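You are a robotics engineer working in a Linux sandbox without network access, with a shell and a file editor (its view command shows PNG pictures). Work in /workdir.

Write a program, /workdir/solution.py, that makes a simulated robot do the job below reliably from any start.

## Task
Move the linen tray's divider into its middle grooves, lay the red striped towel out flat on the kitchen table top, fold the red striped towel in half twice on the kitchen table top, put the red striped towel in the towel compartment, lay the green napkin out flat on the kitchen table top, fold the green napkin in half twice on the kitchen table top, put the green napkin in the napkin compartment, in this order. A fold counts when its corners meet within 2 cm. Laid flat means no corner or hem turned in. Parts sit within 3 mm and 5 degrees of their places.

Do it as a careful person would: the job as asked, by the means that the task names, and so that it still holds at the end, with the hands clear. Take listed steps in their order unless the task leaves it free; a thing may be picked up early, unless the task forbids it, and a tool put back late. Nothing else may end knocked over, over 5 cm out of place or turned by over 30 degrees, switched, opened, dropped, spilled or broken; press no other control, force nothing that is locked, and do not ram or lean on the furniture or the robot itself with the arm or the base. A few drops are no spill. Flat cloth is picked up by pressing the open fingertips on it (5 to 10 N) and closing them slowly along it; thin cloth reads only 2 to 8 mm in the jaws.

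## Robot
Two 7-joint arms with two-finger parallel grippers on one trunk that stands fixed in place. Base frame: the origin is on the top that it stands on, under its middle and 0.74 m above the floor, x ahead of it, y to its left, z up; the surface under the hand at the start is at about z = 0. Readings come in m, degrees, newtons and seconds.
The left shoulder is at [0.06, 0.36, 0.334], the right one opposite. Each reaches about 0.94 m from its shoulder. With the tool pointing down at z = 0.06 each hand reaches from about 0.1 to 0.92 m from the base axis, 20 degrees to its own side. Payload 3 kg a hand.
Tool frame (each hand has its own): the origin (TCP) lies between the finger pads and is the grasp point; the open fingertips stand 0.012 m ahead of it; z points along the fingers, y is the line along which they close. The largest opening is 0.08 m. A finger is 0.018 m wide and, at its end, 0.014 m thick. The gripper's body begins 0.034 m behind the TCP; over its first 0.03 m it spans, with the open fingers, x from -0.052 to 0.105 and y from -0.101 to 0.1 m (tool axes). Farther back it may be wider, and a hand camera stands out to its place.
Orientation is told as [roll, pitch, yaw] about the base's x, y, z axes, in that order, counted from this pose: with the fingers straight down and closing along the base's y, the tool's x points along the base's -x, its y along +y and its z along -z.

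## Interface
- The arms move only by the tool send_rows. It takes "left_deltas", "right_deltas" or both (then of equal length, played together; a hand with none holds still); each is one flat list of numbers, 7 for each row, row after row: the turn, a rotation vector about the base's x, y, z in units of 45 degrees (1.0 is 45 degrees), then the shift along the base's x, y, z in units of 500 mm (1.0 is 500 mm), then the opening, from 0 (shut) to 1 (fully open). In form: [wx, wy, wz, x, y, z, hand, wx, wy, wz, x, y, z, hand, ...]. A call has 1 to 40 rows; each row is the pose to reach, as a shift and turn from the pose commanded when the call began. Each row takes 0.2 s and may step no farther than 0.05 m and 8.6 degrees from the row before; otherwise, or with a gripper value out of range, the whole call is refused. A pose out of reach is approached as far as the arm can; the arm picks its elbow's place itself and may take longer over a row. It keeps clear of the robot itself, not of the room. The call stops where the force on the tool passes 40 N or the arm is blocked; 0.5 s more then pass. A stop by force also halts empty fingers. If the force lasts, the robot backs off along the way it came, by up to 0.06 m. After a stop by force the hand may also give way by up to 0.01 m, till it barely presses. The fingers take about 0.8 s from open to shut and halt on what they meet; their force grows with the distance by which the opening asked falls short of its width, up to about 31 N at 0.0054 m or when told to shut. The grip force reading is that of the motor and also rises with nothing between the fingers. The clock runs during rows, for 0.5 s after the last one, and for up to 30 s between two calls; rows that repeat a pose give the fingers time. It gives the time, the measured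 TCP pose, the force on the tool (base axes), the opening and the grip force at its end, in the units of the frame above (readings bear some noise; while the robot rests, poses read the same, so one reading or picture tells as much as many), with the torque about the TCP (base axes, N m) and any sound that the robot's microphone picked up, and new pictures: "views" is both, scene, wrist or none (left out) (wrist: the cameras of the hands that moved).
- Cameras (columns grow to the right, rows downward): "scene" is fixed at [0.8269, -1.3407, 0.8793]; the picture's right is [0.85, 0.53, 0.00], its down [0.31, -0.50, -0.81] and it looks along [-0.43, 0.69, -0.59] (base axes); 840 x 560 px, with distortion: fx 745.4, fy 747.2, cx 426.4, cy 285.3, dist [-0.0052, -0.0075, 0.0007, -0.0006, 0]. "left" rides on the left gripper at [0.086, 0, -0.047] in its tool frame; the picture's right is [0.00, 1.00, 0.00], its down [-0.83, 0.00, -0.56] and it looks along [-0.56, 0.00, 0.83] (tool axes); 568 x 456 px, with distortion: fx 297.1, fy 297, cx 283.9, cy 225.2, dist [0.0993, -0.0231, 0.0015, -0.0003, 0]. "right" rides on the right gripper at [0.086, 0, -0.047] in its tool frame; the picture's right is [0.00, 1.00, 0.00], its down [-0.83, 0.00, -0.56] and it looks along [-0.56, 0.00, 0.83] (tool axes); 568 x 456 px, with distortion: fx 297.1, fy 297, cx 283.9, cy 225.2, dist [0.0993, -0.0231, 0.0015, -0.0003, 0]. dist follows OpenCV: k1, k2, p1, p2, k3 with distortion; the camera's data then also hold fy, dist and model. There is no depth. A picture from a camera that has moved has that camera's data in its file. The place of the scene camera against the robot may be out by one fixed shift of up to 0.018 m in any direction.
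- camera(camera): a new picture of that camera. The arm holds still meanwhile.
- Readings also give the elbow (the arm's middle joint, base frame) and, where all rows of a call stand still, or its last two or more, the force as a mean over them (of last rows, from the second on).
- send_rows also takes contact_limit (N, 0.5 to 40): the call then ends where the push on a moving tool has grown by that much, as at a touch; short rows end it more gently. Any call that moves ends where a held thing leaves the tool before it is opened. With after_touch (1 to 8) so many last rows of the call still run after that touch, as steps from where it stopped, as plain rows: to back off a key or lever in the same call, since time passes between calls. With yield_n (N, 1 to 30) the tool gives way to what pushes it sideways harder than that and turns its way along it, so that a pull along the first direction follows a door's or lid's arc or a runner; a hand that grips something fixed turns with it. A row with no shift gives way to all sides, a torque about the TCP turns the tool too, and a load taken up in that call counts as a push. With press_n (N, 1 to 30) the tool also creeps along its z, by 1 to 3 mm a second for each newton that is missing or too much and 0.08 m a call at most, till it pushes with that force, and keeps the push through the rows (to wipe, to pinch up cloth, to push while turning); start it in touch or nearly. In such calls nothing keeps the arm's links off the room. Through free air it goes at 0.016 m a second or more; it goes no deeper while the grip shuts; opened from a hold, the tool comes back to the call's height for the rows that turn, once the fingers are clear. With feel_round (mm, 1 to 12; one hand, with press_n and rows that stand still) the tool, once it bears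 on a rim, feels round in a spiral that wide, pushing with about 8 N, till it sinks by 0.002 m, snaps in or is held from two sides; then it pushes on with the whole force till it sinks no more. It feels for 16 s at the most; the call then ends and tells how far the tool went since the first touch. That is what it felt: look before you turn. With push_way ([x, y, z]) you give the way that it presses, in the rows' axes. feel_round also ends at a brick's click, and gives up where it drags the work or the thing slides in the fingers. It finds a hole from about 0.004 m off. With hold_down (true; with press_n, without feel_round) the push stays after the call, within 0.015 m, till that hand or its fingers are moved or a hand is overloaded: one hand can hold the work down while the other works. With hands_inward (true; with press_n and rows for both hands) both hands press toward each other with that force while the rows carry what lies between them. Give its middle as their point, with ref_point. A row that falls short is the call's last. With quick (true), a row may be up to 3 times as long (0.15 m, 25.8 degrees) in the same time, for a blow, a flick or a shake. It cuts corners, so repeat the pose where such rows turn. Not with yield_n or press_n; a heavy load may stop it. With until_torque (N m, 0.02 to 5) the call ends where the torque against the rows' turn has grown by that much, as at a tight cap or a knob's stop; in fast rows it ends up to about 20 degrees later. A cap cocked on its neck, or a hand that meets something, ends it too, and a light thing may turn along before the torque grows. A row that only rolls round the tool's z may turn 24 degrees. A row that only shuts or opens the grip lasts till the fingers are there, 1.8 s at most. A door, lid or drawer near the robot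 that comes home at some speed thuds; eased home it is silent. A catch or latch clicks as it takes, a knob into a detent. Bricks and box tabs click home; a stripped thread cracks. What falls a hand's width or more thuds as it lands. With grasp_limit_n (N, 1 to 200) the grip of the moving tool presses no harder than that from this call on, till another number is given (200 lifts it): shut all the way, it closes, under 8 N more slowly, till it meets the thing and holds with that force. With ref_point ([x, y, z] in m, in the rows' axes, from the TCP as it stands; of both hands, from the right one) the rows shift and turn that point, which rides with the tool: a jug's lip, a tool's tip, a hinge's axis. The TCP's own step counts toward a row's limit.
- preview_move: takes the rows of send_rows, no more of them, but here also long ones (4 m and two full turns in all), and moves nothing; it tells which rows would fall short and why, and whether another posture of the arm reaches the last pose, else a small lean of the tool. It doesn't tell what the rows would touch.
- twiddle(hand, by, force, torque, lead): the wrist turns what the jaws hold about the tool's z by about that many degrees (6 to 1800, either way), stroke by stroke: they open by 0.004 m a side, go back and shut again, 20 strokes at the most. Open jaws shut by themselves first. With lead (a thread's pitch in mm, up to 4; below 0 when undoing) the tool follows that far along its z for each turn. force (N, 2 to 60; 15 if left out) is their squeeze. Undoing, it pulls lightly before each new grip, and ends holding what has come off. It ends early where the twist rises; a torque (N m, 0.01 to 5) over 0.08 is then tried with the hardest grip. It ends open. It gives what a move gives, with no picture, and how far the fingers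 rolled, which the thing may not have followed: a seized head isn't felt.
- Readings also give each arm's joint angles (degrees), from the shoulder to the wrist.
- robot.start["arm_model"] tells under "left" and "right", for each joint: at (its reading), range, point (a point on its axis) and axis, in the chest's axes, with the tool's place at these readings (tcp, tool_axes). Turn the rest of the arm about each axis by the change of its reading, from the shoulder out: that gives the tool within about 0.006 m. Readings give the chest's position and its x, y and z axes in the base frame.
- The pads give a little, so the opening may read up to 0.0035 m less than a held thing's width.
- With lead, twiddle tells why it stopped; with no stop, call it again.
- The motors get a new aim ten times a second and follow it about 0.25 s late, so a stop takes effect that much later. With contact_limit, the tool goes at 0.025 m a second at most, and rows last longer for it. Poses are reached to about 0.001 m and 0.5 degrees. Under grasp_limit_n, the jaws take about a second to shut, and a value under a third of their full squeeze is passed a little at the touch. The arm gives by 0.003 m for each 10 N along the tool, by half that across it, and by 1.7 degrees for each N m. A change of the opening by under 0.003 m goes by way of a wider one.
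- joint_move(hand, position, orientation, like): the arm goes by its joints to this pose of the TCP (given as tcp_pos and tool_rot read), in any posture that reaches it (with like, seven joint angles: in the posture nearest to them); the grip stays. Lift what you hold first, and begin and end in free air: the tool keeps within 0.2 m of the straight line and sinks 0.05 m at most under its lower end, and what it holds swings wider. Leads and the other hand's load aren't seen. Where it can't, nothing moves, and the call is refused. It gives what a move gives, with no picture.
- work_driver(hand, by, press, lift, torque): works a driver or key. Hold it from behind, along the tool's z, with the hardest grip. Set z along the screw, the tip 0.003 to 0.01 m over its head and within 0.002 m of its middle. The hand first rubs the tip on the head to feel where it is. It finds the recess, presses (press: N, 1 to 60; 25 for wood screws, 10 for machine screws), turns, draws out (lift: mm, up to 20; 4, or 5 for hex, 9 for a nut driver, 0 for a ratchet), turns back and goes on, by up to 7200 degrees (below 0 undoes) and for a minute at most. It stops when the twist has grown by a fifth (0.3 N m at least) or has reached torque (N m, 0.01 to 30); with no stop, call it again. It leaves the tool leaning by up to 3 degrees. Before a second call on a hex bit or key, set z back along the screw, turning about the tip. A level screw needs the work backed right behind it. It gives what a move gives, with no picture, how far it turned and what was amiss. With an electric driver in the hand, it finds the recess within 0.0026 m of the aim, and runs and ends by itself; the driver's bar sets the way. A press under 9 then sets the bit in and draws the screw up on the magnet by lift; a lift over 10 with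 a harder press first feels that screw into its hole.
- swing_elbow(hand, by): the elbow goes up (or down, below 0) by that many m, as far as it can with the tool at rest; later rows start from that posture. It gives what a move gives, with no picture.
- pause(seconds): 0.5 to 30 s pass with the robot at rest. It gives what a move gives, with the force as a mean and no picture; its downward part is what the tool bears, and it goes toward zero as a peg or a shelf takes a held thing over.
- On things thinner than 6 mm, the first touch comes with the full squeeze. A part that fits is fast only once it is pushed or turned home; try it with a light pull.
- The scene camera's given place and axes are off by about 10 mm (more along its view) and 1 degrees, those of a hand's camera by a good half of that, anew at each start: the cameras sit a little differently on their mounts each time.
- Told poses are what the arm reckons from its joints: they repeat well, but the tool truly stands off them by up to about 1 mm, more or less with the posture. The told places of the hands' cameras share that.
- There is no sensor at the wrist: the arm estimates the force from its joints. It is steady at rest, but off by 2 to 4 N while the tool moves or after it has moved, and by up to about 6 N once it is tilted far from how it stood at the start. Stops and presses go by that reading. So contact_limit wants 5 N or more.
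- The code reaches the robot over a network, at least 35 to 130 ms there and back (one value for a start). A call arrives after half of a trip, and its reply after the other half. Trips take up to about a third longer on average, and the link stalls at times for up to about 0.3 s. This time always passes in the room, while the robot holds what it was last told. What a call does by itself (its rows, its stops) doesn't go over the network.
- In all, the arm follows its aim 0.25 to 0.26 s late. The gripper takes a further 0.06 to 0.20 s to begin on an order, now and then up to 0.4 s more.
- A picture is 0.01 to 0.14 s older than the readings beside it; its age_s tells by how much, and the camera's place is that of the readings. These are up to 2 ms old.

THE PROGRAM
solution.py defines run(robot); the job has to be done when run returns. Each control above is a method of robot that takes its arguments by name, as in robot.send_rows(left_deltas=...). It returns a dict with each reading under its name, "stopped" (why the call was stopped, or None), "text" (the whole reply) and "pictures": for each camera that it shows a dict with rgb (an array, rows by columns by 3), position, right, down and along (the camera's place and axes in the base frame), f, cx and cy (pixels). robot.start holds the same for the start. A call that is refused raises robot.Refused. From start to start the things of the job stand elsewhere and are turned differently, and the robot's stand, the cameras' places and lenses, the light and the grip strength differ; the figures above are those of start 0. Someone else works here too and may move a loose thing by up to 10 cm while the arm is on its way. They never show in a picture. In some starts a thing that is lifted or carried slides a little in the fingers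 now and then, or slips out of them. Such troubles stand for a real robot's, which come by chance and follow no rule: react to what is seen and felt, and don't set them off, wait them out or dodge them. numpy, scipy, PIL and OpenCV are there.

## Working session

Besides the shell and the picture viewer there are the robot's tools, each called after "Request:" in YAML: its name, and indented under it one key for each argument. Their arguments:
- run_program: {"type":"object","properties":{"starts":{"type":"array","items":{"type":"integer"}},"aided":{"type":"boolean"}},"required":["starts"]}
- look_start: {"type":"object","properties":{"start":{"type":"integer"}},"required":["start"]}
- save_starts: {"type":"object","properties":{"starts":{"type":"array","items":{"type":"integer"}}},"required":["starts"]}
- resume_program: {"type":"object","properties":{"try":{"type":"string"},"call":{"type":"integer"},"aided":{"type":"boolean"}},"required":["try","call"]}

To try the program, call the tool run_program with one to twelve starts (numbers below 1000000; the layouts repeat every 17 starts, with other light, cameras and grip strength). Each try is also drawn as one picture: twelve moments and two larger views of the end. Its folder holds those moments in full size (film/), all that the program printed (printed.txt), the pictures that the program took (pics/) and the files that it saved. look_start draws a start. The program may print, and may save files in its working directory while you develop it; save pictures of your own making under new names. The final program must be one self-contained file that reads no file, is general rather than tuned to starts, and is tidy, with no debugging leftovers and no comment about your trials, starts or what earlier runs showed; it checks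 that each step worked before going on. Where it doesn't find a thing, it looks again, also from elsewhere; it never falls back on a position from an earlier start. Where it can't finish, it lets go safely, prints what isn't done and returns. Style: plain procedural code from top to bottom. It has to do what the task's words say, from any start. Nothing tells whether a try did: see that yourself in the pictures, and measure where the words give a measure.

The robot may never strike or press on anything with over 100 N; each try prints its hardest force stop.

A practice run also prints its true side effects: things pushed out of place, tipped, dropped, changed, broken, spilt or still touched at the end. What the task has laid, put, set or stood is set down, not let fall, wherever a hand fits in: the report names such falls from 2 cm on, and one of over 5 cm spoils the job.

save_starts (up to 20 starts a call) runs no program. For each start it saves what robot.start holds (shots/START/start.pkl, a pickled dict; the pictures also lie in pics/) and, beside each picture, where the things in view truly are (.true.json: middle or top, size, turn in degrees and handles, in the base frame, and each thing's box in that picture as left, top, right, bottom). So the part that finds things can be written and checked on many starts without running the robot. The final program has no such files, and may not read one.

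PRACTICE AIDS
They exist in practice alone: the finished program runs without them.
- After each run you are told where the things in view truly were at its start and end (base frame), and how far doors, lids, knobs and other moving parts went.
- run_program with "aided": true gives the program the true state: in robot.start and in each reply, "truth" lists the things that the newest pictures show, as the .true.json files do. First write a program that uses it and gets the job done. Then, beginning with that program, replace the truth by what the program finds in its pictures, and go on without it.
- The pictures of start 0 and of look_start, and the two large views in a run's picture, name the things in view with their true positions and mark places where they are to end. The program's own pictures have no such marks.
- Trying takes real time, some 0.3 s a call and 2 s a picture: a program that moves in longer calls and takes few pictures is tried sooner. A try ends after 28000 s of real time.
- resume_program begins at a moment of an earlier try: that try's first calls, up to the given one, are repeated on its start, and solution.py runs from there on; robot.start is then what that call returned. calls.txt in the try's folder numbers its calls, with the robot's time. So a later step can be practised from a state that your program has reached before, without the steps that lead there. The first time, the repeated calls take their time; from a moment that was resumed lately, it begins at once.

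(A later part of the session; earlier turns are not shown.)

```bash
cd /workdir && cat src/d_hands.py
```

```text
# ---------------------------------------------------------------- looking about

PARKED = {'left': way((0.46, 0.64, 0.30), -60, WIDE), 'right': way((0.48, -0.48, 0.30), 0, WIDE)}


def rise(hands, z, opening=None):
    ways = {hand: [way(at(tcp(hand), max(z, tcp(hand)[2])), None, opening)] for hand in hands}
    if any(tcp(hand)[2] < z - 0.01 for hand in hands):
        move(**ways)


def station(**places):
    """Send the named hands to their waypoints and park the other, keeping over whatever is on the table."""
    ways = {hand: [places.get(hand, PARKED[hand])] for hand in HANDS}
    ways = {hand: w for hand, w in ways.items() if gap(w[0][0], tcp(hand)) > 0.003 or abs(w[0][1] - S['aim'][hand][0]) > 1}
    if ways:
        rise(ways, 0.16)
        move(**ways)
    for hand in ways:
        raise_elbow(hand, 35)


def view_of(hand, spot, height=0.40):
    r, direction = radius(hand, spot), bearing(hand, spot)
    out = np.clip(r + 0.06, 0.38, 0.58)
    return viewpoint(at(SHOULDER[hand] + out * toward(direction), height), direction, max(0, heading([height, r + 0.06 - out])))


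def box_round(p, half):
    return p[0] - half, p[0] + half, p[1] - half, p[1] + half


def bench():
    """The middle of the free table top that both hands reach."""
    return np.array([S['table']['front'] - 0.17, S['table']['left'] - 0.22])


def find(cloth, tag='find'):
    """The cloth's outline as seen from above, wherever it lies on the table."""
    places = [bench(), (0.36, -0.66), (0.1, -0.7), (0.36, -0.35), S['tray']['middle'], (0.22, 0.1)]
    for spot in S['last seen'][cloth] + places:
        for _ in range(3):
            hand = 'left' if spot[1] > -0.2 else 'right'
            station(**{hand: view_of(hand, spot, 0.44 if hand == 'left' else 0.38)})
            shape = see_cloth(picture(hand, tag), cloth, box_round(spot, 0.33))
            if shape is None or shape['area'] < 0.003:
                break
            if not shape['cut'] or gap(shape['middle'], spot) < 0.03:
                S['last seen'][cloth] = [shape['middle']]
                return shape
            spot = shape['middle']
    raise Trouble(f'the {cloth} is nowhere to be seen')


def survey():
    """Calibrate the hand cameras on the table's grain and measure the table."""
    views = {'left': [((0.42, 0.33, 0.40), -45, 0), ((0.42, 0.20, 0.26), 45, 20), ((0.45, 0.42, 0.22), -135, 30)],
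             'right': [((0.40, -0.50, 0.42), -30, 0), ((0.42, -0.52, 0.28), 60, 25), ((0.45, -0.35, 0.25), -90, 30)]}
    boxes = {'left': (0.15, 0.62, 0.03, 0.55), 'right': (0.12, 0.62, -0.85, -0.22)}
    pics = {hand: [] for hand in HANDS}
    for k in range(3):
        station(**{hand: viewpoint(*views[hand][k]) for hand in HANDS})
        for hand in HANDS:
            pics[hand].append(picture(hand, 'cal'))
    for hand in HANDS:
        learn_wood(pics[hand][0], boxes[hand])
        S['mount'][hand] = mount_error(pics[hand], boxes[hand])
    over_bench = remount(pics['left'][0], S['mount']['left'])
    station(left=tray_view((0.35, -0.1)), right=view_of('right', (0.33, -0.68)))
    S['table'] = {'front': table_edge(over_bench, (0.45, 0.8, 0.15, 0.4), 0),
                  'left': table_edge(over_bench, (0.25, 0.5, 0.4, 0.75), 1),
                  'right': table_edge(picture('right', 'edge'), (0.1, 0.55, -1.05, -0.7), 1)}
    log('table', S['table'], S['wood'])


# ---------------------------------------------------------------- the divider

def tray_view(spot):
    return viewpoint((spot[0], spot[1] + 0.03, 0.40), -90, 3)


def find_tray():
    """Measure the tray's place; returns the picture that shows it."""
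    spots = [S['tray']['middle']] if 'tray' in S else []
    for spot in spots + [(0.35, -0.1), (0.35, 0.08), (0.3, -0.17)]:
        station(left=tray_view(spot), right=view_of('right', (0.33, -0.68)))
        pic = picture('left', 'tray')
        tray = see_tray(pic)
        if tray:
            S['tray'] = tray
            return pic
    raise Trouble('the tray is nowhere to be seen')


def seat_divider(tray, sideways):
    """Lower the held divider into the middle grooves, feeling for them round the aim."""
    tries = [(0, 0), (1, 0), (-1, 0), (0, 1), (0, -1), (1, 1), (-1, -1), (1, -1), (-1, 1), (2, 0), (-2, 0), (0, 2), (0, -2), (3, 0), (-3, 0)]
    for a, b in tries:
        xy = in_tray(tray, sideways[0] + a * 0.0013, sideways[1] + b * 0.0013, 0.0)
        go('left', way(at(tcp('left'), 0.125), lean=(0, 0)), way(at(xy, 0.125), lean=(0, 0)), step=0.03)
        for limit in (6, 9, 9):
            play(plan({'left': [way(at(xy, 0.066), lean=(0, 0))]}, 0.03, 0), contact_limit=limit)
            log('seat', a, b, st('left'))
            if not 0.071 < tcp('left')[2] < 0.108:
                break
        if tcp('left')[2] <= 0.071:
            return
    raise Trouble('the divider would not go into its grooves')


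def set_divider():
    for attempt in range(5):
        pic = find_tray()
        tray = see_grooves(pic, S['tray']) or S['tray']
        rough = see_divider(pic, tray)
        if rough is None:
            continue
        if abs(rough) < 0.01:
            S['half'] = read_labels(pic, tray)
            return
        yaw = heading(tray['along']) - 90
        go('left', way(in_tray(tray, rough, 0.0, 0.15), yaw, 0.04, (0, 0)))
        exact = see_divider_edge(picture('left', 'div'), tray, rough)
        if exact is None or abs(exact - rough) > 0.005:
            continue
        go('left', way(in_tray(tray, exact, 0.0, 0.068), lean=(0, 0)), step=0.03)
        grip(['left'], 0)
        log('div grip', st('left'))
        if jaws('left') > 0.003:
            go('left', way(at(tcp('left'), 0.125), lean=(0, 0)), step=0.015)
            seat_divider(tray, (exact - rough, 0.0))
        grip(['left'], 0.04)
    raise Trouble('the divider is not in its middle grooves')


# ---------------------------------------------------------------- taking hold of cloth

PINCH_Z = 0.014


def level_lean(hand, p, yaw):
    """A lean that keeps both fingertips level and lets the hand work at a low place; None if there is none."""
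    if abs(yaw - bearing(hand, p) + 45 * SIDE[hand]) > 160:
        return None
    leans = (leaning(yaw, degrees) for degrees in sorted(range(-39, 22, 3), key=abs))
    return next((lean for lean in leans if reaches(hand, p, lean) and headroom(p, yaw, lean) > 0.005), None)


def pinch_at(hand, edge, inward, yaw=None):
    """The waypoint for pinching a cloth at a point of its edge, one finger on it and one beside it; None if out of reach."""
    opening = D['opening']
    p = at(edge + inward * (opening / 2 - 0.004), PINCH_Z)
    if not over_table(at(edge, 0), 0.002) or over_tray(p, 0.035):
        return None
    easiest = easy_yaw(hand, p, heading(inward) + 90, 180)
    for yaw in [easiest, easy_yaw(hand, p, easiest + 180)] if yaw is None else [easy_yaw(hand, p, yaw)]:
        lean = level_lean(hand, p, yaw)
        if lean is not None:
            return way(p, yaw, opening, lean)
    return None


def above(spot, z):
    return way(at(spot[0], z), spot[1], spot[3], spot[2])


def still_there(hand, cloth, shape, p):
    """Whether the cloth under the hand still lies as it was seen."""
    pic = picture(hand, 'hover')
    points = grid(box_round(p, 0.07), 0.002)[::2, ::2]
    rgb, seen = redraw(pic, points)
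    before, now = lookup(shape, shape['mask'], points[..., :2]), dyed(pic, cloth, *colours(rgb))
    gone, come = morph(before, cv2.MORPH_ERODE, 5) & seen, ~morph(before, cv2.MORPH_DILATE, 10) & seen
    log('still there', now[gone].mean() if gone.any() else None, now[come].mean() if come.any() else None)
    return (not gone.any() or now[gone].mean() > 0.4) and (not come.any() or now[come].mean() < 0.3)


def squeeze_fully(hand):
    """Shut the jaws again until they hold with their full force."""
    for remedy in range(3):
        if not holding(hand) or squeeze(hand) > 15:
            return
        if remedy == 0:
            grip([hand], 0)
        elif remedy == 1:
            play({hand: [here(hand, 0)] * 2}, grasp_limit_n=200)
        else:
            play({hand: [here(hand, jaws(hand) + 0.003), here(hand, 0), here(hand, 0)]})
        log('RESHUT', remedy, st(hand))


def pinch(cloth, shape, **spots):
    """Press the open fingertips on the cloth and close them along it. The hands stay down."""
    move(**{hand: [way(at(spot[0], z), spot[1], spot[3]) for z in (max(0.1, tcp(hand)[2] - 0.12), 0.1)] for hand, spot in spots.items()})
    if not all(still_there(hand, cloth, shape, spot[0]) for hand, spot in spots.items()):
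        raise Trouble(f'the {cloth} has been moved')
    move(step=0.03, **{hand: [above(spot, 0.036)] for hand, spot in spots.items()})
    for hand, spot in spots.items():
        play(plan({hand: [above(spot, 0.021)]}, 0.012, 0))
        play({hand: [here(hand, share * spot[3]) for share in (1, 1, 1, 1, 0.8, 0.6, 0.4, 0.2, 0, 0)]}, press_n=8)
        log('pressed', st(hand))
        play({hand: [here(hand, 0)]})
        squeeze_fully(hand)
        log('PINCH', 'ok' if holding(hand) else 'MISS', st(hand))
    return all(holding(hand) for hand in spots)


def let_go(hands, sweep=None):
    """Open low over the table and come away, on request first stroking the hem flat along a direction."""
    play({hand: [here(hand, D['opening'])] * 2 for hand in hands})
    if sweep is not None:
        move(step=0.012, **{hand: [way(tcp(hand) + at(sweep, 0))] for hand in hands})
    move(step=0.02, **{hand: [way(tcp(hand) + 0.05 * UP)] for hand in hands})


def pull_taut(least, most):
    """Draw the left hand away from the right until the cloth between them is taut; returns a span just short of that."""
    direction = unit(tcp('left') - tcp('right'))
    go('left', way(tcp('right') + least * direction, lean=S['aim']['left'][1]), step=0.02)
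    before = np.array(S['now']['right_contact_force'])
    log('taut from', least, st('left'), st('right'))
    for limit in (6, 7, 8):
        why = play(plan({'left': [way(tcp('right') + most * direction, lean=S['aim']['left'][1])]}, 0.02, 0), contact_limit=limit)
        pull = (np.array(S['now']['right_contact_force']) - before) @ direction
        log('TAUT', gap(tcp('left'), tcp('right')), pull, st('left'), st('right'))
        if not why or pull > 1.5:
            break
    if not (holding('left') and holding('right')):
        raise Trouble('the cloth slipped out')
    return gap(tcp('left'), tcp('right')) - 0.006
```

```bash
cd /workdir && cat src/e_spread.py
```

```text
# ---------------------------------------------------------------- laying a cloth out

SIZE = {'towel': (0.42, 0.30), 'napkin': (0.31, 0.31)}
INSET = 0.02  # how far along a hem from its corner a hand takes it


def hem_beside(shape, index, side, distance):
    """The outline's point at a distance from one of its points, the way into the cloth there, and how crooked it is."""
    line = shape['outline']
    steps = side * np.arange(int(distance / MM) - 25, int(distance / MM) + 16)
    middle, direction, scatter = line_through(line[(index + steps) % len(line)])
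    stray = abs((line[index] - middle) @ across(direction))
    return line[(index + steps[25]) % len(line)], side * across(direction), scatter / 0.002 + stray / 0.012


def edge_spots(hand, shape, cloth, corners):
    """Places to pinch, best first: the towel's corners, the napkin's hems near its corners, else any edge."""
    choices = []
    for corner in corners:
        choices.append((corner['flaw'] + (1.5 if cloth == 'napkin' else 0), corner['at'], unit(corner['back'] + corner['ahead'])))
        for side in (-1, 1):
            edge, inward, crooked = hem_beside(shape, corner['index'], side, 0.065)
            choices.append((corner['flaw'] + crooked + (2 if cloth == 'towel' else 0), edge, inward))
    for index in range(0, len(shape['outline']), 30):
        edge, inward, crooked = hem_beside(shape, index, 1, 0.025)
        choices.append((6 + crooked - 20 * gap(edge, shape['middle']) / 2 + 1, edge, inward))
    choices.sort(key=lambda choice: choice[0])
    spots = ((flaw, pinch_at(hand, edge, inward)) for flaw, edge, inward in choices)
    return [(flaw, spot) for flaw, spot in spots if spot and all(gap(spot[0], old) > 0.02 for old in S['missed'])]


def pinch_edge(hand, shape, cloth, corners):
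    spots = edge_spots(hand, shape, cloth, corners)
    if not spots:
        return False
    flaw, spot = spots[0]
    log('edge spot', flaw, spot[0], spot[1], truth(cloth)[0])
    if pinch(cloth, shape, **{hand: spot}):
        go(hand, way(tcp(hand) + 0.04 * UP), step=0.015)
        squeeze_fully(hand)
    if not holding(hand):
        S['missed'].append(spot[0])
        let_go([hand])
    return holding(hand)


def hang_place():
    return bench() + [0.04, -0.095]


def side_view(spot, direction, distance, z, slant):
    return viewpoint(at(spot[:2] - distance * toward(direction), z), direction, slant)


def hang_up(cloth):
    """Lift the cloth by the right hand and bring it to hang over the bench, in the left camera's view."""
    p, height = tcp('right'), np.hypot(*SIZE[cloth]) + 0.12
    go('left', side_view(hang_place(), -90, 0.42, 0.45, 62))
    out = SHOULDER['right'] + max(0.42, radius('right', p)) * toward(bearing('right', p))
    path = [way(at(out, 0.25)), way(at(out, height))]
    if p[1] < -0.25:
        path = [way(at(out, 0.25)), way((0.40, -0.6, height - 0.05), 0), way((0.48, -0.25, height), 30)]
    go('right', *path, way(at(hang_place(), height), 60), ease=5)
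    squeeze_fully('right')
    S['last seen'][cloth] = [bench()]


def lowest_tip(cloth):
    """Two views of the hanging cloth give the place just above its lowest tip."""
    views = []
    for direction in (-140, -90):
        go('left', side_view(hang_place(), direction, 0.28, 0.36, 66))
        pic = picture('left', 'tip')
        views.append((pic['position'], hanging_tips(pic, cloth, tcp('right'))))
    (eye, tips), (other_eye, other_tips) = views
    found = []
    for tip, middle in tips:
        for other_tip, other_middle in other_tips:
            point, miss = meeting(eye, tip, other_eye, other_tip)
            found.append((point[2] + 4 * miss, miss, point, meeting(eye, middle, other_eye, other_middle)[0]))
    if not found:
        raise Trouble(f'the {cloth} does not hang in the hand')
    _, miss, tip, middle = min(found, key=lambda f: f[0])
    log('TIP', miss, tip, middle, truth(cloth)[0], st('right'))
    return at(tip[:2] + np.clip(middle - tip, -0.015, 0.015)[:2], tip[2] + 0.018) if miss < 0.015 else None


def take_lowest_tip(cloth):
    """The left hand takes the lowest corner of the cloth that hangs from the right; returns the distance between the hands."""
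    rest(1.0)
    tips = hanging_tips(picture('left', 'rough'), cloth, tcp('right'))
    if not tips:
        raise Trouble(f'the {cloth} does not hang in the hand')
    length = tcp('right')[2] - tips[0][0][2]
    log('HANG', length, st('right'), truth(cloth)[0])
    if length < 0.26:
        raise Trouble(f'the {cloth} hangs bunched up')
    for attempt in range(3):
        go('right', way(at(hang_place(), length + 0.25), 60 + 40 * attempt), ease=4)
        target = lowest_tip(cloth)
        if target is None:
            continue
        forward, lean = at(toward(-85), 0), leaning(-85, 85)
        back = way(target - 0.12 * forward - 0.045 * UP, -85, WIDE, lean)
        go('left', back)
        go('left', way(target - 0.045 * UP, lean=lean), way(target + 0.006 * forward, lean=lean), step=0.025)
        picture('left', 'air'); log('air', st('left'), truth(cloth)[0])
        play({'left': [here('left', 0)] * 2})
        squeeze_fully('left')
        log('AIR', 'ok' if holding('left') else 'MISS', st('left'))
        if holding('left'):
            return gap(tcp('left'), tcp('right'))
        go('left', back)
    raise Trouble(f'the hanging tip of the {cloth} could not be taken')


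def pair(right, direction, span, z):
    """Waypoints for both hands, the left one a span from the right, with their cameras on the outside."""
    return {'right': way(at(right, z), direction), 'left': way(at(right + span * toward(direction), z), direction - 180)}


def together(*pairs, **options):
    move(**{hand: [p[hand] for p in pairs] for hand in HANDS}, **options)


def swap_for_far_tip(cloth):
    """The right hand lets go; the left trails the cloth on the bench by its corner and the right pinches the far end."""
    length, x, y = np.hypot(*SIZE[cloth]), bench()[0] - 0.01, hang_place()[1]
    together({'right': way((x, y - 0.12, 0.22), 90), 'left': way((x, y + 0.13, 0.26), -90)}, ease=3)
    go('right', way(at(tcp('right'), 0.1)))
    grip(['right'], WIDE)
    together({'right': way((x, y - 0.3, 0.25)), 'left': way((x, y + 0.08, length + 0.06))}, ease=3)
    end = max(length - 0.25, 0.14)
    go('left', way((x, y - 0.06, length + 0.04)), way((x, y + 0.07, length - 0.04)), way((x, y + 0.07 + 1.15 * (length - 0.04 - end), end)),
       step=0.03, ease=3)
    for attempt in range(3):
        go('right', viewpoint((x - 0.03, 0.08, 0.32), 70, 25))
        shape = see_cloth(picture('right', 'trail'), cloth, (x - 0.2, x + 0.2, 0.02, 0.5))
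        if shape is None:
            break
        far = shape['outline'][:, 1].min() + 0.05
        shape['middle'] = tcp('left')[:2]
        if pinch_edge('right', shape, cloth, [c for c in shape['corners'] if c['at'][1] < far]):
            return
    raise Trouble(f'the far end of the {cloth} could not be taken')


def lay_diagonal(cloth, span):
    """Draw the cloth, stretched between opposite corners, in over the table's front edge; the right hand lets go."""
    front = S['table']['front']
    direction = 70 if cloth == 'towel' else 62
    end = np.array([front - 0.36, S['table']['left'] - 0.38])
    together(pair(np.array([front + 0.05, end[1] - 0.05]), 90, span, 0.30), pair(np.array([front + 0.05, end[1] - 0.05]), 90, span, 0.09), ease=3)
    laid = pair(end, direction, span, 0.05)
    together(laid, step=0.028)
    move(right=[way(at(end, 0.02))], left=[way(laid['left'][0] - 0.02 * UP, lean=leaning(direction - 180, 12))])
    let_go(['right'])


def exposed_hems(shape, cloth, held=None):
    """Whole long hems that lie open to view, best first: flaw, the corner for the right hand and that for the left."""
    corners = [(c['at'], c['flaw']) for c in shape['corners']]
    if held is not None:
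        corners = [c for c in corners if gap(c[0], held) > 0.1] + [(held, 0.0)]
    stripes = stripe_directions(shape) if cloth == 'towel' else None
    hems = []
    for a, flaw_a in corners:
        for b, flaw_b in corners:
            if abs(heading(b - a) - 90) > 65 or abs(gap(a, b) / SIZE[cloth][0] - 0.98) > 0.12:
                continue
            line = a + np.linspace(0.06, 0.94, 30)[:, None] * (b - a)
            line = line[~lookup(shape, shape['unseen'], line) & (np.linalg.norm(line - b, axis=1) > (0.09 if b is held else 0))]
            for inward in (across(unit(b - a)), -across(unit(b - a))) if len(line) > 10 else ():
                inside, outside = lookup(shape, shape['mask'], line + 0.022 * inward), lookup(shape, shape['mask'], line - 0.018 * inward)
                if cloth == 'towel':
                    inside &= np.abs(wrap(lookup(shape, stripes, line + 0.035 * inward) - heading(b - a), 180)) < 25
                    outside &= (np.arange(len(line)) < 4) | (np.arange(len(line)) > len(line) - 4 * (b is not held))
                flaw = 8 * np.mean(~inside | outside) + flaw_a + flaw_b + 8 * abs(gap(a, b) / SIZE[cloth][0] - 1)
                hems.append({'flaw': flaw, 'right': a, 'left': b, 'inward': inward})
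    hems.sort(key=lambda hem: hem['flaw'])
    log('hems', [(round(h['flaw'], 1), np.round(h['right'], 2).tolist(), np.round(h['left'], 2).tolist()) for h in hems[:3]], truth(cloth))
    return [hem for hem in hems if hem['flaw'] < 4.5]


def hem_spots(hem):
    """The pinches near both ends of a hem, with the cameras on the outside."""
    along = unit(hem['left'] - hem['right'])
    return {'right': pinch_at('right', hem['right'] + INSET * along, hem['inward'], heading(along)),
            'left': pinch_at('left', hem['left'] - INSET * along, hem['inward'], heading(along) - 180)}


def take_hem(cloth):
    """After the diagonal lay: bring both hands to the ends of one hem."""
    for attempt in range(4):
        go('right', way(at(tcp('right'), 0.15)), viewpoint(at(bench() - [0.13, 0.14], 0.42), 0, 22))
        shape = see_cloth(picture('right', 'diag'), cloth, box_round(bench(), 0.3))
        if shape is None:
            break
        held = tcp('left')[:2] + 0.018 * unit(tcp('left')[:2] - shape['middle']) if holding('left') else None
        for hem in exposed_hems(shape, cloth, held):
            spots = hem_spots(hem)
            if hem['left'] is held:
                del spots['left']
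            elif holding('left'):
                spots = {hand: spots[hand] for hand in ('right', 'left')}
            if all(spots.values()):
                break
        else:
            break
        if 'left' in spots and holding('left'):
            let_go(['left'])
            rise(['left'], 0.14)
        if pinch(cloth, shape, **spots):
            return
        let_go([hand for hand in spots])
    raise Trouble(f'no hem of the {cloth} could be taken')


def lay_flat(cloth):
    """Lift the cloth by both ends of a hem and draw it in over the table's front edge."""
    front, (length, depth) = S['table']['front'], SIZE[cloth]
    span = min(gap(tcp('left')[:2], tcp('right')[:2]), length - 2 * INSET) - 0.015
    middle = S['table']['left'] - max(length / 2 + 0.015, 0.20)
    move(step=0.02, **{hand: [way(at(tcp(hand) + 0.008 * unit(tcp(OTHER[hand]) - tcp(hand)), 0.07))] for hand in HANDS})
    for hand in HANDS:
        squeeze_fully(hand)
    together(pair(np.array([front - 0.13, middle - span / 2]), 90, span, depth + 0.05), ease=3)
    span = pull_taut(span, length + 0.01)
    y, near = middle - span / 2, front - 0.025 - depth + 0.025
    together(*[pair(np.array([x, y]), 90, span, z) for x, z in ((front + 0.05, depth + 0.03), (front + 0.05, 0.08))], ease=3)
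    picture('right', 'hung'); log('hung', truth(cloth))
    together(*[pair(np.array([x, y]), 90, span, z) for x, z in ((front - 0.06, 0.06), (near + 0.03, 0.045), (near, 0.019))], step=0.025)
    for hand in HANDS: picture(hand, 'laid')
    log('laid', st('left'), st('right'), truth(cloth))
    let_go(HANDS, (-0.03, 0) if D['wipe'] else None)
    S['last seen'][cloth] = [bench()]


def lies_flat(shape, cloth):
    fit = rectangle_of(shape)
    log('RECT', fit['quad'], fit['missing'], fit['stray'], fit['length'], fit['depth'], shape['area'], truth(cloth))
    return (not shape['cut'] and fit['missing'].max() < 0.012 and fit['stray'] < 0.014
            and np.allclose([fit['length'], fit['depth']], SIZE[cloth], rtol=0.06))


def unfurl(cloth, shape):
    """From a heap to a hem held at both ends."""
    if shape['middle'][1] > -0.2:
        station(right=way((0.42, -0.05, 0.25), 45, WIDE))
    if not pinch_edge('right', shape, cloth, shape['corners']):
        raise Trouble(f'the {cloth} could not be pinched up')
    S['missed'] = []
    hang_up(cloth)
    span, diagonal = take_lowest_tip(cloth), np.hypot(*SIZE[cloth])
    log('SPAN', span, span / diagonal)
    if span < (0.86 if cloth == 'towel' else 0.68) * diagonal:
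        swap_for_far_tip(cloth)
        span = gap(tcp('left'), tcp('right'))
        go('right', way(tcp('right') + [0, 0.02, 0.08]))
    together(pair(np.array([bench()[0] + 0.04, 0.1]), 90, span - 0.04, 0.32), ease=3)
    lay_diagonal(cloth, pull_taut(span - 0.04, diagonal + 0.02) - 0.005)
    take_hem(cloth)


def lay_out(cloth):
    """Work the cloth until it lies flat on the bench; returns its outline."""
    for attempt in range(D['rounds']):
        shape = find(cloth)
        if lies_flat(shape, cloth) and all(hem_spots(far_hem(shape)).values()):
            return shape
        try:
            hems = [spots for spots in map(hem_spots, exposed_hems(shape, cloth)) if all(spots.values())]
            if not hems:
                unfurl(cloth, shape)
            elif not pinch(cloth, shape, **hems[0]):
                raise Trouble('a pinch missed')
            lay_flat(cloth)
        except Trouble as trouble:
            log('TROUBLE', trouble, st('left'), st('right'))
            set_down(cloth)
    raise Trouble(f'the {cloth} could not be laid flat')


def set_down(cloth):
    """Lower whatever the hands hold onto the table and open them."""
    holders = [hand for hand in HANDS if holding(hand)]
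    for hand in HANDS:
        if hand not in holders and S['aim'][hand][2] < 0.06:
            grip([hand], D['opening'])
    lifted = [hand for hand in holders if tcp(hand)[2] > 0.03]
    if len(holders) == 1 and lifted:
        hand = holders[0]
        rise([OTHER[hand]], 0.2)
        go(OTHER[hand], PARKED[OTHER[hand]])
        spot = bench() if tcp(hand)[1] > -0.25 else np.array([0.36, -0.55])
        go(hand, way(at(spot + [0.06, 0.04], 0.5), -60 * SIDE[hand]), way(at(spot - [0.03, 0.08], 0.04)), ease=3)
        S['last seen'][cloth] = [spot]
    elif lifted:
        span = min(gap(tcp('left'), tcp('right')) - 0.01, 0.36)
        together(*[pair(bench() + [x, -span / 2], 90, span, z) for x, z in ((0.08, 0.3), (-0.06, 0.04))], ease=3)
    if holders:
        let_go(holders)
```

```bash
cd /workdir && cat src/f_fold.py src/z_dev.py; cat dev/o.py
```

```text
# ---------------------------------------------------------------- folding and putting away

def far_hem(shape):
    quad = rectangle_of(shape)['quad']
    return {'right': quad[1], 'left': quad[2], 'inward': across(unit(quad[2] - quad[1]))}


def corner_shift(hand, cloth, places):
    """How far the cloth's corners under the hand lie from where they are expected."""
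    pic = picture(hand, 'midfold')
    shifts = []
    for place in places:
        shape = see_cloth(pic, cloth, box_round(place, 0.08))
        shifts += [c['at'] - place for c in (shape['corners'] if shape else []) if gap(c['at'], place) < 0.04 and c['flaw'] < 1.5]
    log('shift', hand, places, shifts, truth(cloth)[0])
    return np.mean(shifts, axis=0) if shifts else np.zeros(2)


def fold_over(cloth, targets, corners, direction, z):
    """Carry the pinched edge over to its targets, correcting them by the corners that the hands see on the way."""
    starts = {hand: tcp(hand)[:2] for hand in targets}
    width = np.mean([gap(starts[hand], targets[hand]) for hand in targets])
    arc = [(0.03, 0.035), (0.25, 0.02 + 0.27 * width), (0.5, 0.02 + 0.36 * width), (0.68, 0.02 + 0.3 * width)]
    move(step=0.025, **{hand: [way(at(starts[hand] + share * (targets[hand] - starts[hand]), height)) for share, height in arc]
                        for hand in targets})
    targets = {hand: targets[hand] + corner_shift(hand, cloth, corners[hand]) for hand in targets}
    move(step=0.02, **{hand: [way(at(targets[hand] - 0.02 * direction, z + 0.025)), way(at(targets[hand], z))]
                       for hand in targets})
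    for hand in targets: picture(hand, 'folded')
    log('folded', *[st(h) for h in targets], truth(cloth))
    let_go(list(targets), 0.03 * direction if D['wipe'] else None)


def fold_once(cloth, shape):
    """Both hands lay the far hem on the near one."""
    quad, hem = rectangle_of(shape)['quad'], far_hem(shape)
    if not pinch(cloth, shape, **hem_spots(hem)):
        raise Trouble('a pinch missed')
    along = unit(quad[3] - quad[0])
    short = -across(along) * (D['opening'] - 0.008)
    fold_over(cloth, {'right': quad[0] + INSET * along + short, 'left': quad[3] - INSET * along + short},
              {'right': [quad[0]], 'left': [quad[3]]}, across(along), 0.02)


def fold_again(cloth, shape):
    """The left hand lays the strip's left end on its right end."""
    quad = rectangle_of(shape)['quad']
    start, end = (quad[2] + quad[3]) / 2, (quad[0] + quad[1]) / 2
    direction = unit(end - start)
    spot = pinch_at('left', start, direction, heading(direction) + 90)
    if spot is None or not pinch(cloth, shape, left=spot):
        raise Trouble('a pinch missed')
    target = end - direction * (D['opening'] - 0.008)
    pull = next((p for p in np.arange(0, 0.12, 0.01) if headroom(at(target + (0.04 - p) * direction, 0.02), spot[1], (0, 0)) > 0.005), 0.12)
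    if pull:
        go('left', way(at(tcp('left'), 0.028)), way(at(spot[0][:2] - pull * direction, 0.028)), step=0.015)
    fold_over(cloth, {'left': target - pull * direction}, {'left': list(quad[:2] - pull * direction)}, direction, 0.024)


def put_away(cloth, shape):
    """The left hand draws the folded cloth over the tray's rim into its compartment."""
    quad, tray = rectangle_of(shape)['quad'], S['tray']
    side = D['carry']
    ends = {1: (quad[2] + quad[3]) / 2, -1: (quad[0] + quad[1]) / 2}
    inward, length = unit(ends[-side] - ends[side]), gap(ends[1], ends[-1])
    half = S['half'][cloth]
    turn = -180 if half > 0 else 0
    spot = pinch_at('left', ends[side], inward, heading(inward) - 90 + turn)
    if spot is None or not pinch(cloth, shape, left=spot):
        raise Trouble('a pinch missed')
    yaw, along = heading(tray['along']) + turn, half * 0.104
    stop = min(length / 2 - 0.015, TRAY_WIDTH / 2 - 0.042)
    lifted = way(at(spot[0][:2] + 0.5 * length * inward, length + 0.05))
    start = [way(in_tray(tray, along, TRAY_WIDTH / 2 + 0.03, length + 0.05), yaw)]
    go('left', way(at(spot[0], 0.04)), step=0.015)
    squeeze_fully('left')
    go('left', lifted, *start, step=0.035, ease=3)
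    picture('left', 'carry'); log('carry', st('left'), truth(cloth))
    go('left', *[way(in_tray(tray, along, s, z)) for s, z in ((0.08, 0.095), (0.04 - stop, 0.06), (-stop, 0.03))], step=0.022)
    picture('left', 'put'); log('put', st('left'), truth(cloth))
    let_go(['left'])


def do_cloth(cloth):
    S['missed'] = []
    shape = lay_out(cloth)
    for step in (fold_once, fold_again):
        for attempt in range(3):
            try:
                step(cloth, shape)
                break
            except Trouble as trouble:
                log('TROUBLE', trouble)
                set_down(cloth)
                shape = find(cloth)
        if step is fold_again:
            find_tray()
        shape = find(cloth, step.__name__)
        lies_flat(shape, cloth)
    put_away(cloth, shape)
    find_tray()
    log('END', truth(cloth))


def run(robot):
    S.update({'robot': robot, 'now': {k: v for k, v in robot.start.items() if k != 'pictures'}, 'aim': {}, 'wood': {},
              'mount': {hand: np.zeros(6) for hand in HANDS}, 'last seen': {'towel': [(0.33, -0.68)], 'napkin': [(0.45, -0.68)]}})
    for hand in HANDS:
        read_aim(hand, 0, WIDE)
    dev_start(robot)
    try:
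        survey()
        set_divider()
        do_cloth(D['cloth'])
    except Exception:
        log(traceback.format_exc())


import time, pickle, traceback
D = {'t0': time.time(), 'n': 0, 'calls': 0, 'truth': None, 'lane': 0}
def log(*a):
    t = ' '.join(str(np.round(x, 4).tolist()) if isinstance(x, (np.ndarray, float, np.floating)) else str(x) for x in a)
    if D.get('quiet'): return
    with open('log.txt', 'a') as f: f.write(f"[{time.time()-D['t0']:.0f}s {S['now']['clock']:.1f} c{D['calls']}] {t}\n")
def st(h):
    L = S['now']
    return f"{h[0].upper()} {np.round(L[h+'_tcp_pos'],3).tolist()} {[int(x) for x in L[h+'_tool_rot']]} F{[int(x) for x in L[h+'_contact_force']]} w{L[h+'_gripper_width']} g{L[h+'_grasp_force']:.0f} q{[int(x) for x in L[h+'_joint angles']]}"
def dev_call(reply):
    D['calls'] += 1
    if reply.get('truth'): D['truth'] = reply['truth']
def dev_save(pic, tag):
    D['n'] += 1
    png = cv2.imencode('.png', pic['rgb'][:, :, ::-1])[1]
    keep = {k: v for k, v in S.items() if k not in ('robot', 'now')}
    pickle.dump({'pic': {**pic, 'rgb': None}, 'png': png, 'truth': D['truth'], 'S': keep, 'calls': D['calls'],
                 'now': {k: v for k, v in S['now'].items() if k not in ('arm_model', 'truth')}}, open(f"s{D['n']:03d}_{pic['hand']}_{tag}.pkl", 'wb'))
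def truth(cloth):
    for t in D['truth'] or []:
        if cloth in t['name'] and 'own_corners' in t: return np.array(t['own_corners']), t['lies_open']
    return np.zeros((4, 3)), None
LAYOUTS = [0.3734, 0.3442, 0.3581, 0.4321, 0.4224, 0.4454, 0.4293, 0.3984, 0.3761, 0.4456, 0.3932, 0.3126, 0.3457, 0.4309, 0.3882, 0.3931, 0.3596]
LAYOUTZ = [0.3248, 0.306, 0.3199, 0.3388, 0.314, 0.3119, 0.3562, 0.2675, 0.283, 0.3378, 0.2905, 0.3486, 0.3541, 0.3414, 0.2712, 0.261, 0.2641]
D.update(opening=0.036, wipe=False, carry=1, rounds=3, cloth='towel')
def dev_start(robot):
    p = robot.start['right_tcp_pos']
    k = int(np.argmin(np.hypot(np.array(LAYOUTS) - p[0], np.array(LAYOUTZ) - p[2])))
    D.update(lane=k, cloth=['towel', 'napkin'][k % 2], opening=[0.036, 0.028][k // 2 % 2], wipe=k // 2 in (2, 3, 5), carry=[1, -1][k // 2 in (1, 2, 5)])
    log('lane', {x: D[x] for x in ('lane', 'cloth', 'opening', 'wipe', 'carry')})
import kin, sys, pickle, glob, os, numpy as np, cv2
for _f in sorted(glob.glob('/workdir/src/[a-z]_*.py')): exec(compile(open(_f).read(), _f, 'exec'))
D['quiet'] = True
S.update(table=dict(front=0.608, left=0.536, right=-0.90), tray=dict(middle=np.array([0.353, -0.097]), along=np.array([1.0, 0]), length=0.424, width=0.276), wood={}, mount={})
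def load(f):
    d = pickle.load(open(f, 'rb')); d['hand'] = h = f.split('/')[-1].split('_')[1]; s = f.split('/')[-2].split('start')[-1]
    d['pic']['rgb'] = np.ascontiguousarray(cv2.imdecode(d['png'], 1)[:, :, ::-1])
    if 'S' in d: S.update(d['S']); S['now'] = d['now']
    elif h != 'scene':
        raw = d['pic']; S['now'] = d['now'] = d['last']
        def conv(raw, L): return {'rgb': raw['rgb'], 'hand': h, 'opening': L[h + '_gripper_width'], 'tool': (np.array(L[h + '_tcp_pos']), kin.rot(*L[h + '_tool_rot'])), 'position': raw['position'], 'axes': np.array([raw['right'], raw['down'], raw['along']]), 'lens': np.array([[raw['f'], 0, raw['cx']], [0, raw['fy'], raw['cy']], [0, 0, 1]]), 'dist': raw['dist']}
        d['pic'] = remount(conv(raw, d['now']), np.load(f'/workdir/tmp/fix_{s}_{h}.npy'))
        c = pickle.load(open(sorted(glob.glob(os.path.dirname(f) + f'/s*_{h}_cal.pkl'))[0], 'rb')); c['pic']['rgb'] = np.ascontiguousarray(cv2.imdecode(c['png'], 1)[:, :, ::-1])
        learn_wood(conv(c['pic'], c['last']), (0.25, 0.55, 0.1, 0.45) if h == 'left' else (0.3, 0.55, -0.55, -0.3))
    D['truth'] = d['truth']
    return d
def sheet(ims, cols, labels=None, W=None, out='/workdir/tmp/m.jpg'):
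    ims = [np.ascontiguousarray(np.clip(i, 0, 255).astype(np.uint8)) for i in ims]
    if W: ims = [cv2.resize(i, (W, int(i.shape[0] * W / i.shape[1])), interpolation=cv2.INTER_AREA if W < i.shape[1] else cv2.INTER_CUBIC) for i in ims]
    for i, l in zip(ims, labels or []): cv2.putText(i, l, (4, 14), 0, 0.45, (0, 255, 255), 1)
    H = max(i.shape[0] for i in ims); Wd = max(i.shape[1] for i in ims)
    ims = [np.pad(i, ((0, H - i.shape[0] + 2), (0, Wd - i.shape[1] + 2), (0, 0))) for i in ims]
    while len(ims) % cols: ims.append(ims[0] * 0)
    cv2.imwrite(out, np.vstack([np.hstack(ims[r:r + cols]) for r in range(0, len(ims), cols)])[:, :, ::-1], [cv2.IMWRITE_JPEG_QUALITY, 90])
def lab(f): return f.split('/')[-2].split('start')[-1] + ' ' + f.split('/')[-1][1:-4]
def px(p, box): return (int(round((p[1] - box[2]) / MM)), int(round((p[0] - box[0]) / MM)))
def drawn(d, box, seg=True):
    rgb = np.ascontiguousarray(redraw(d['pic'], grid(box, 0.002))[0].astype(np.uint8))
    for cloth in ('towel', 'napkin'):
        sh = see_cloth(d['pic'], cloth, box) if seg else None
        if sh:
            cv2.polylines(rgb, [np.array([px(p, box) for p in sh['outline']])], True, (0, 255, 255), 1)
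            for c in sh['corners']:
                cv2.circle(rgb, px(c['at'], box), 7, (255, 255, 0), 1); cv2.putText(rgb, f"{c['flaw']:.1f}", tuple(np.add(px(c['at'], box), (7, -5)).tolist()), 0, 0.55, (255, 255, 0), 1)
        for p in truth(cloth)[0]: cv2.circle(rgb, px(p, box), 3, (0, 80, 255) if p[2] < 0.02 else (255, 0, 255), -1)
    return rgb
BOXES = {'B': (0.17, 0.65, 0.0, 0.6), 'A': (0.0, 0.65, -0.93, -0.4), 'T': (0.1, 0.6, -0.28, 0.1)}
if __name__ == '__main__':
    mode, cols, Wd = sys.argv[1], int(sys.argv[2]), int(sys.argv[3]); fs = sys.argv[4:]
    sheet([load(f)['pic']['rgb'] if mode == 'raw' else drawn(load(f), BOXES[mode.upper()], mode.isupper()) for f in fs], cols, [lab(f) for f in fs], Wd)
```

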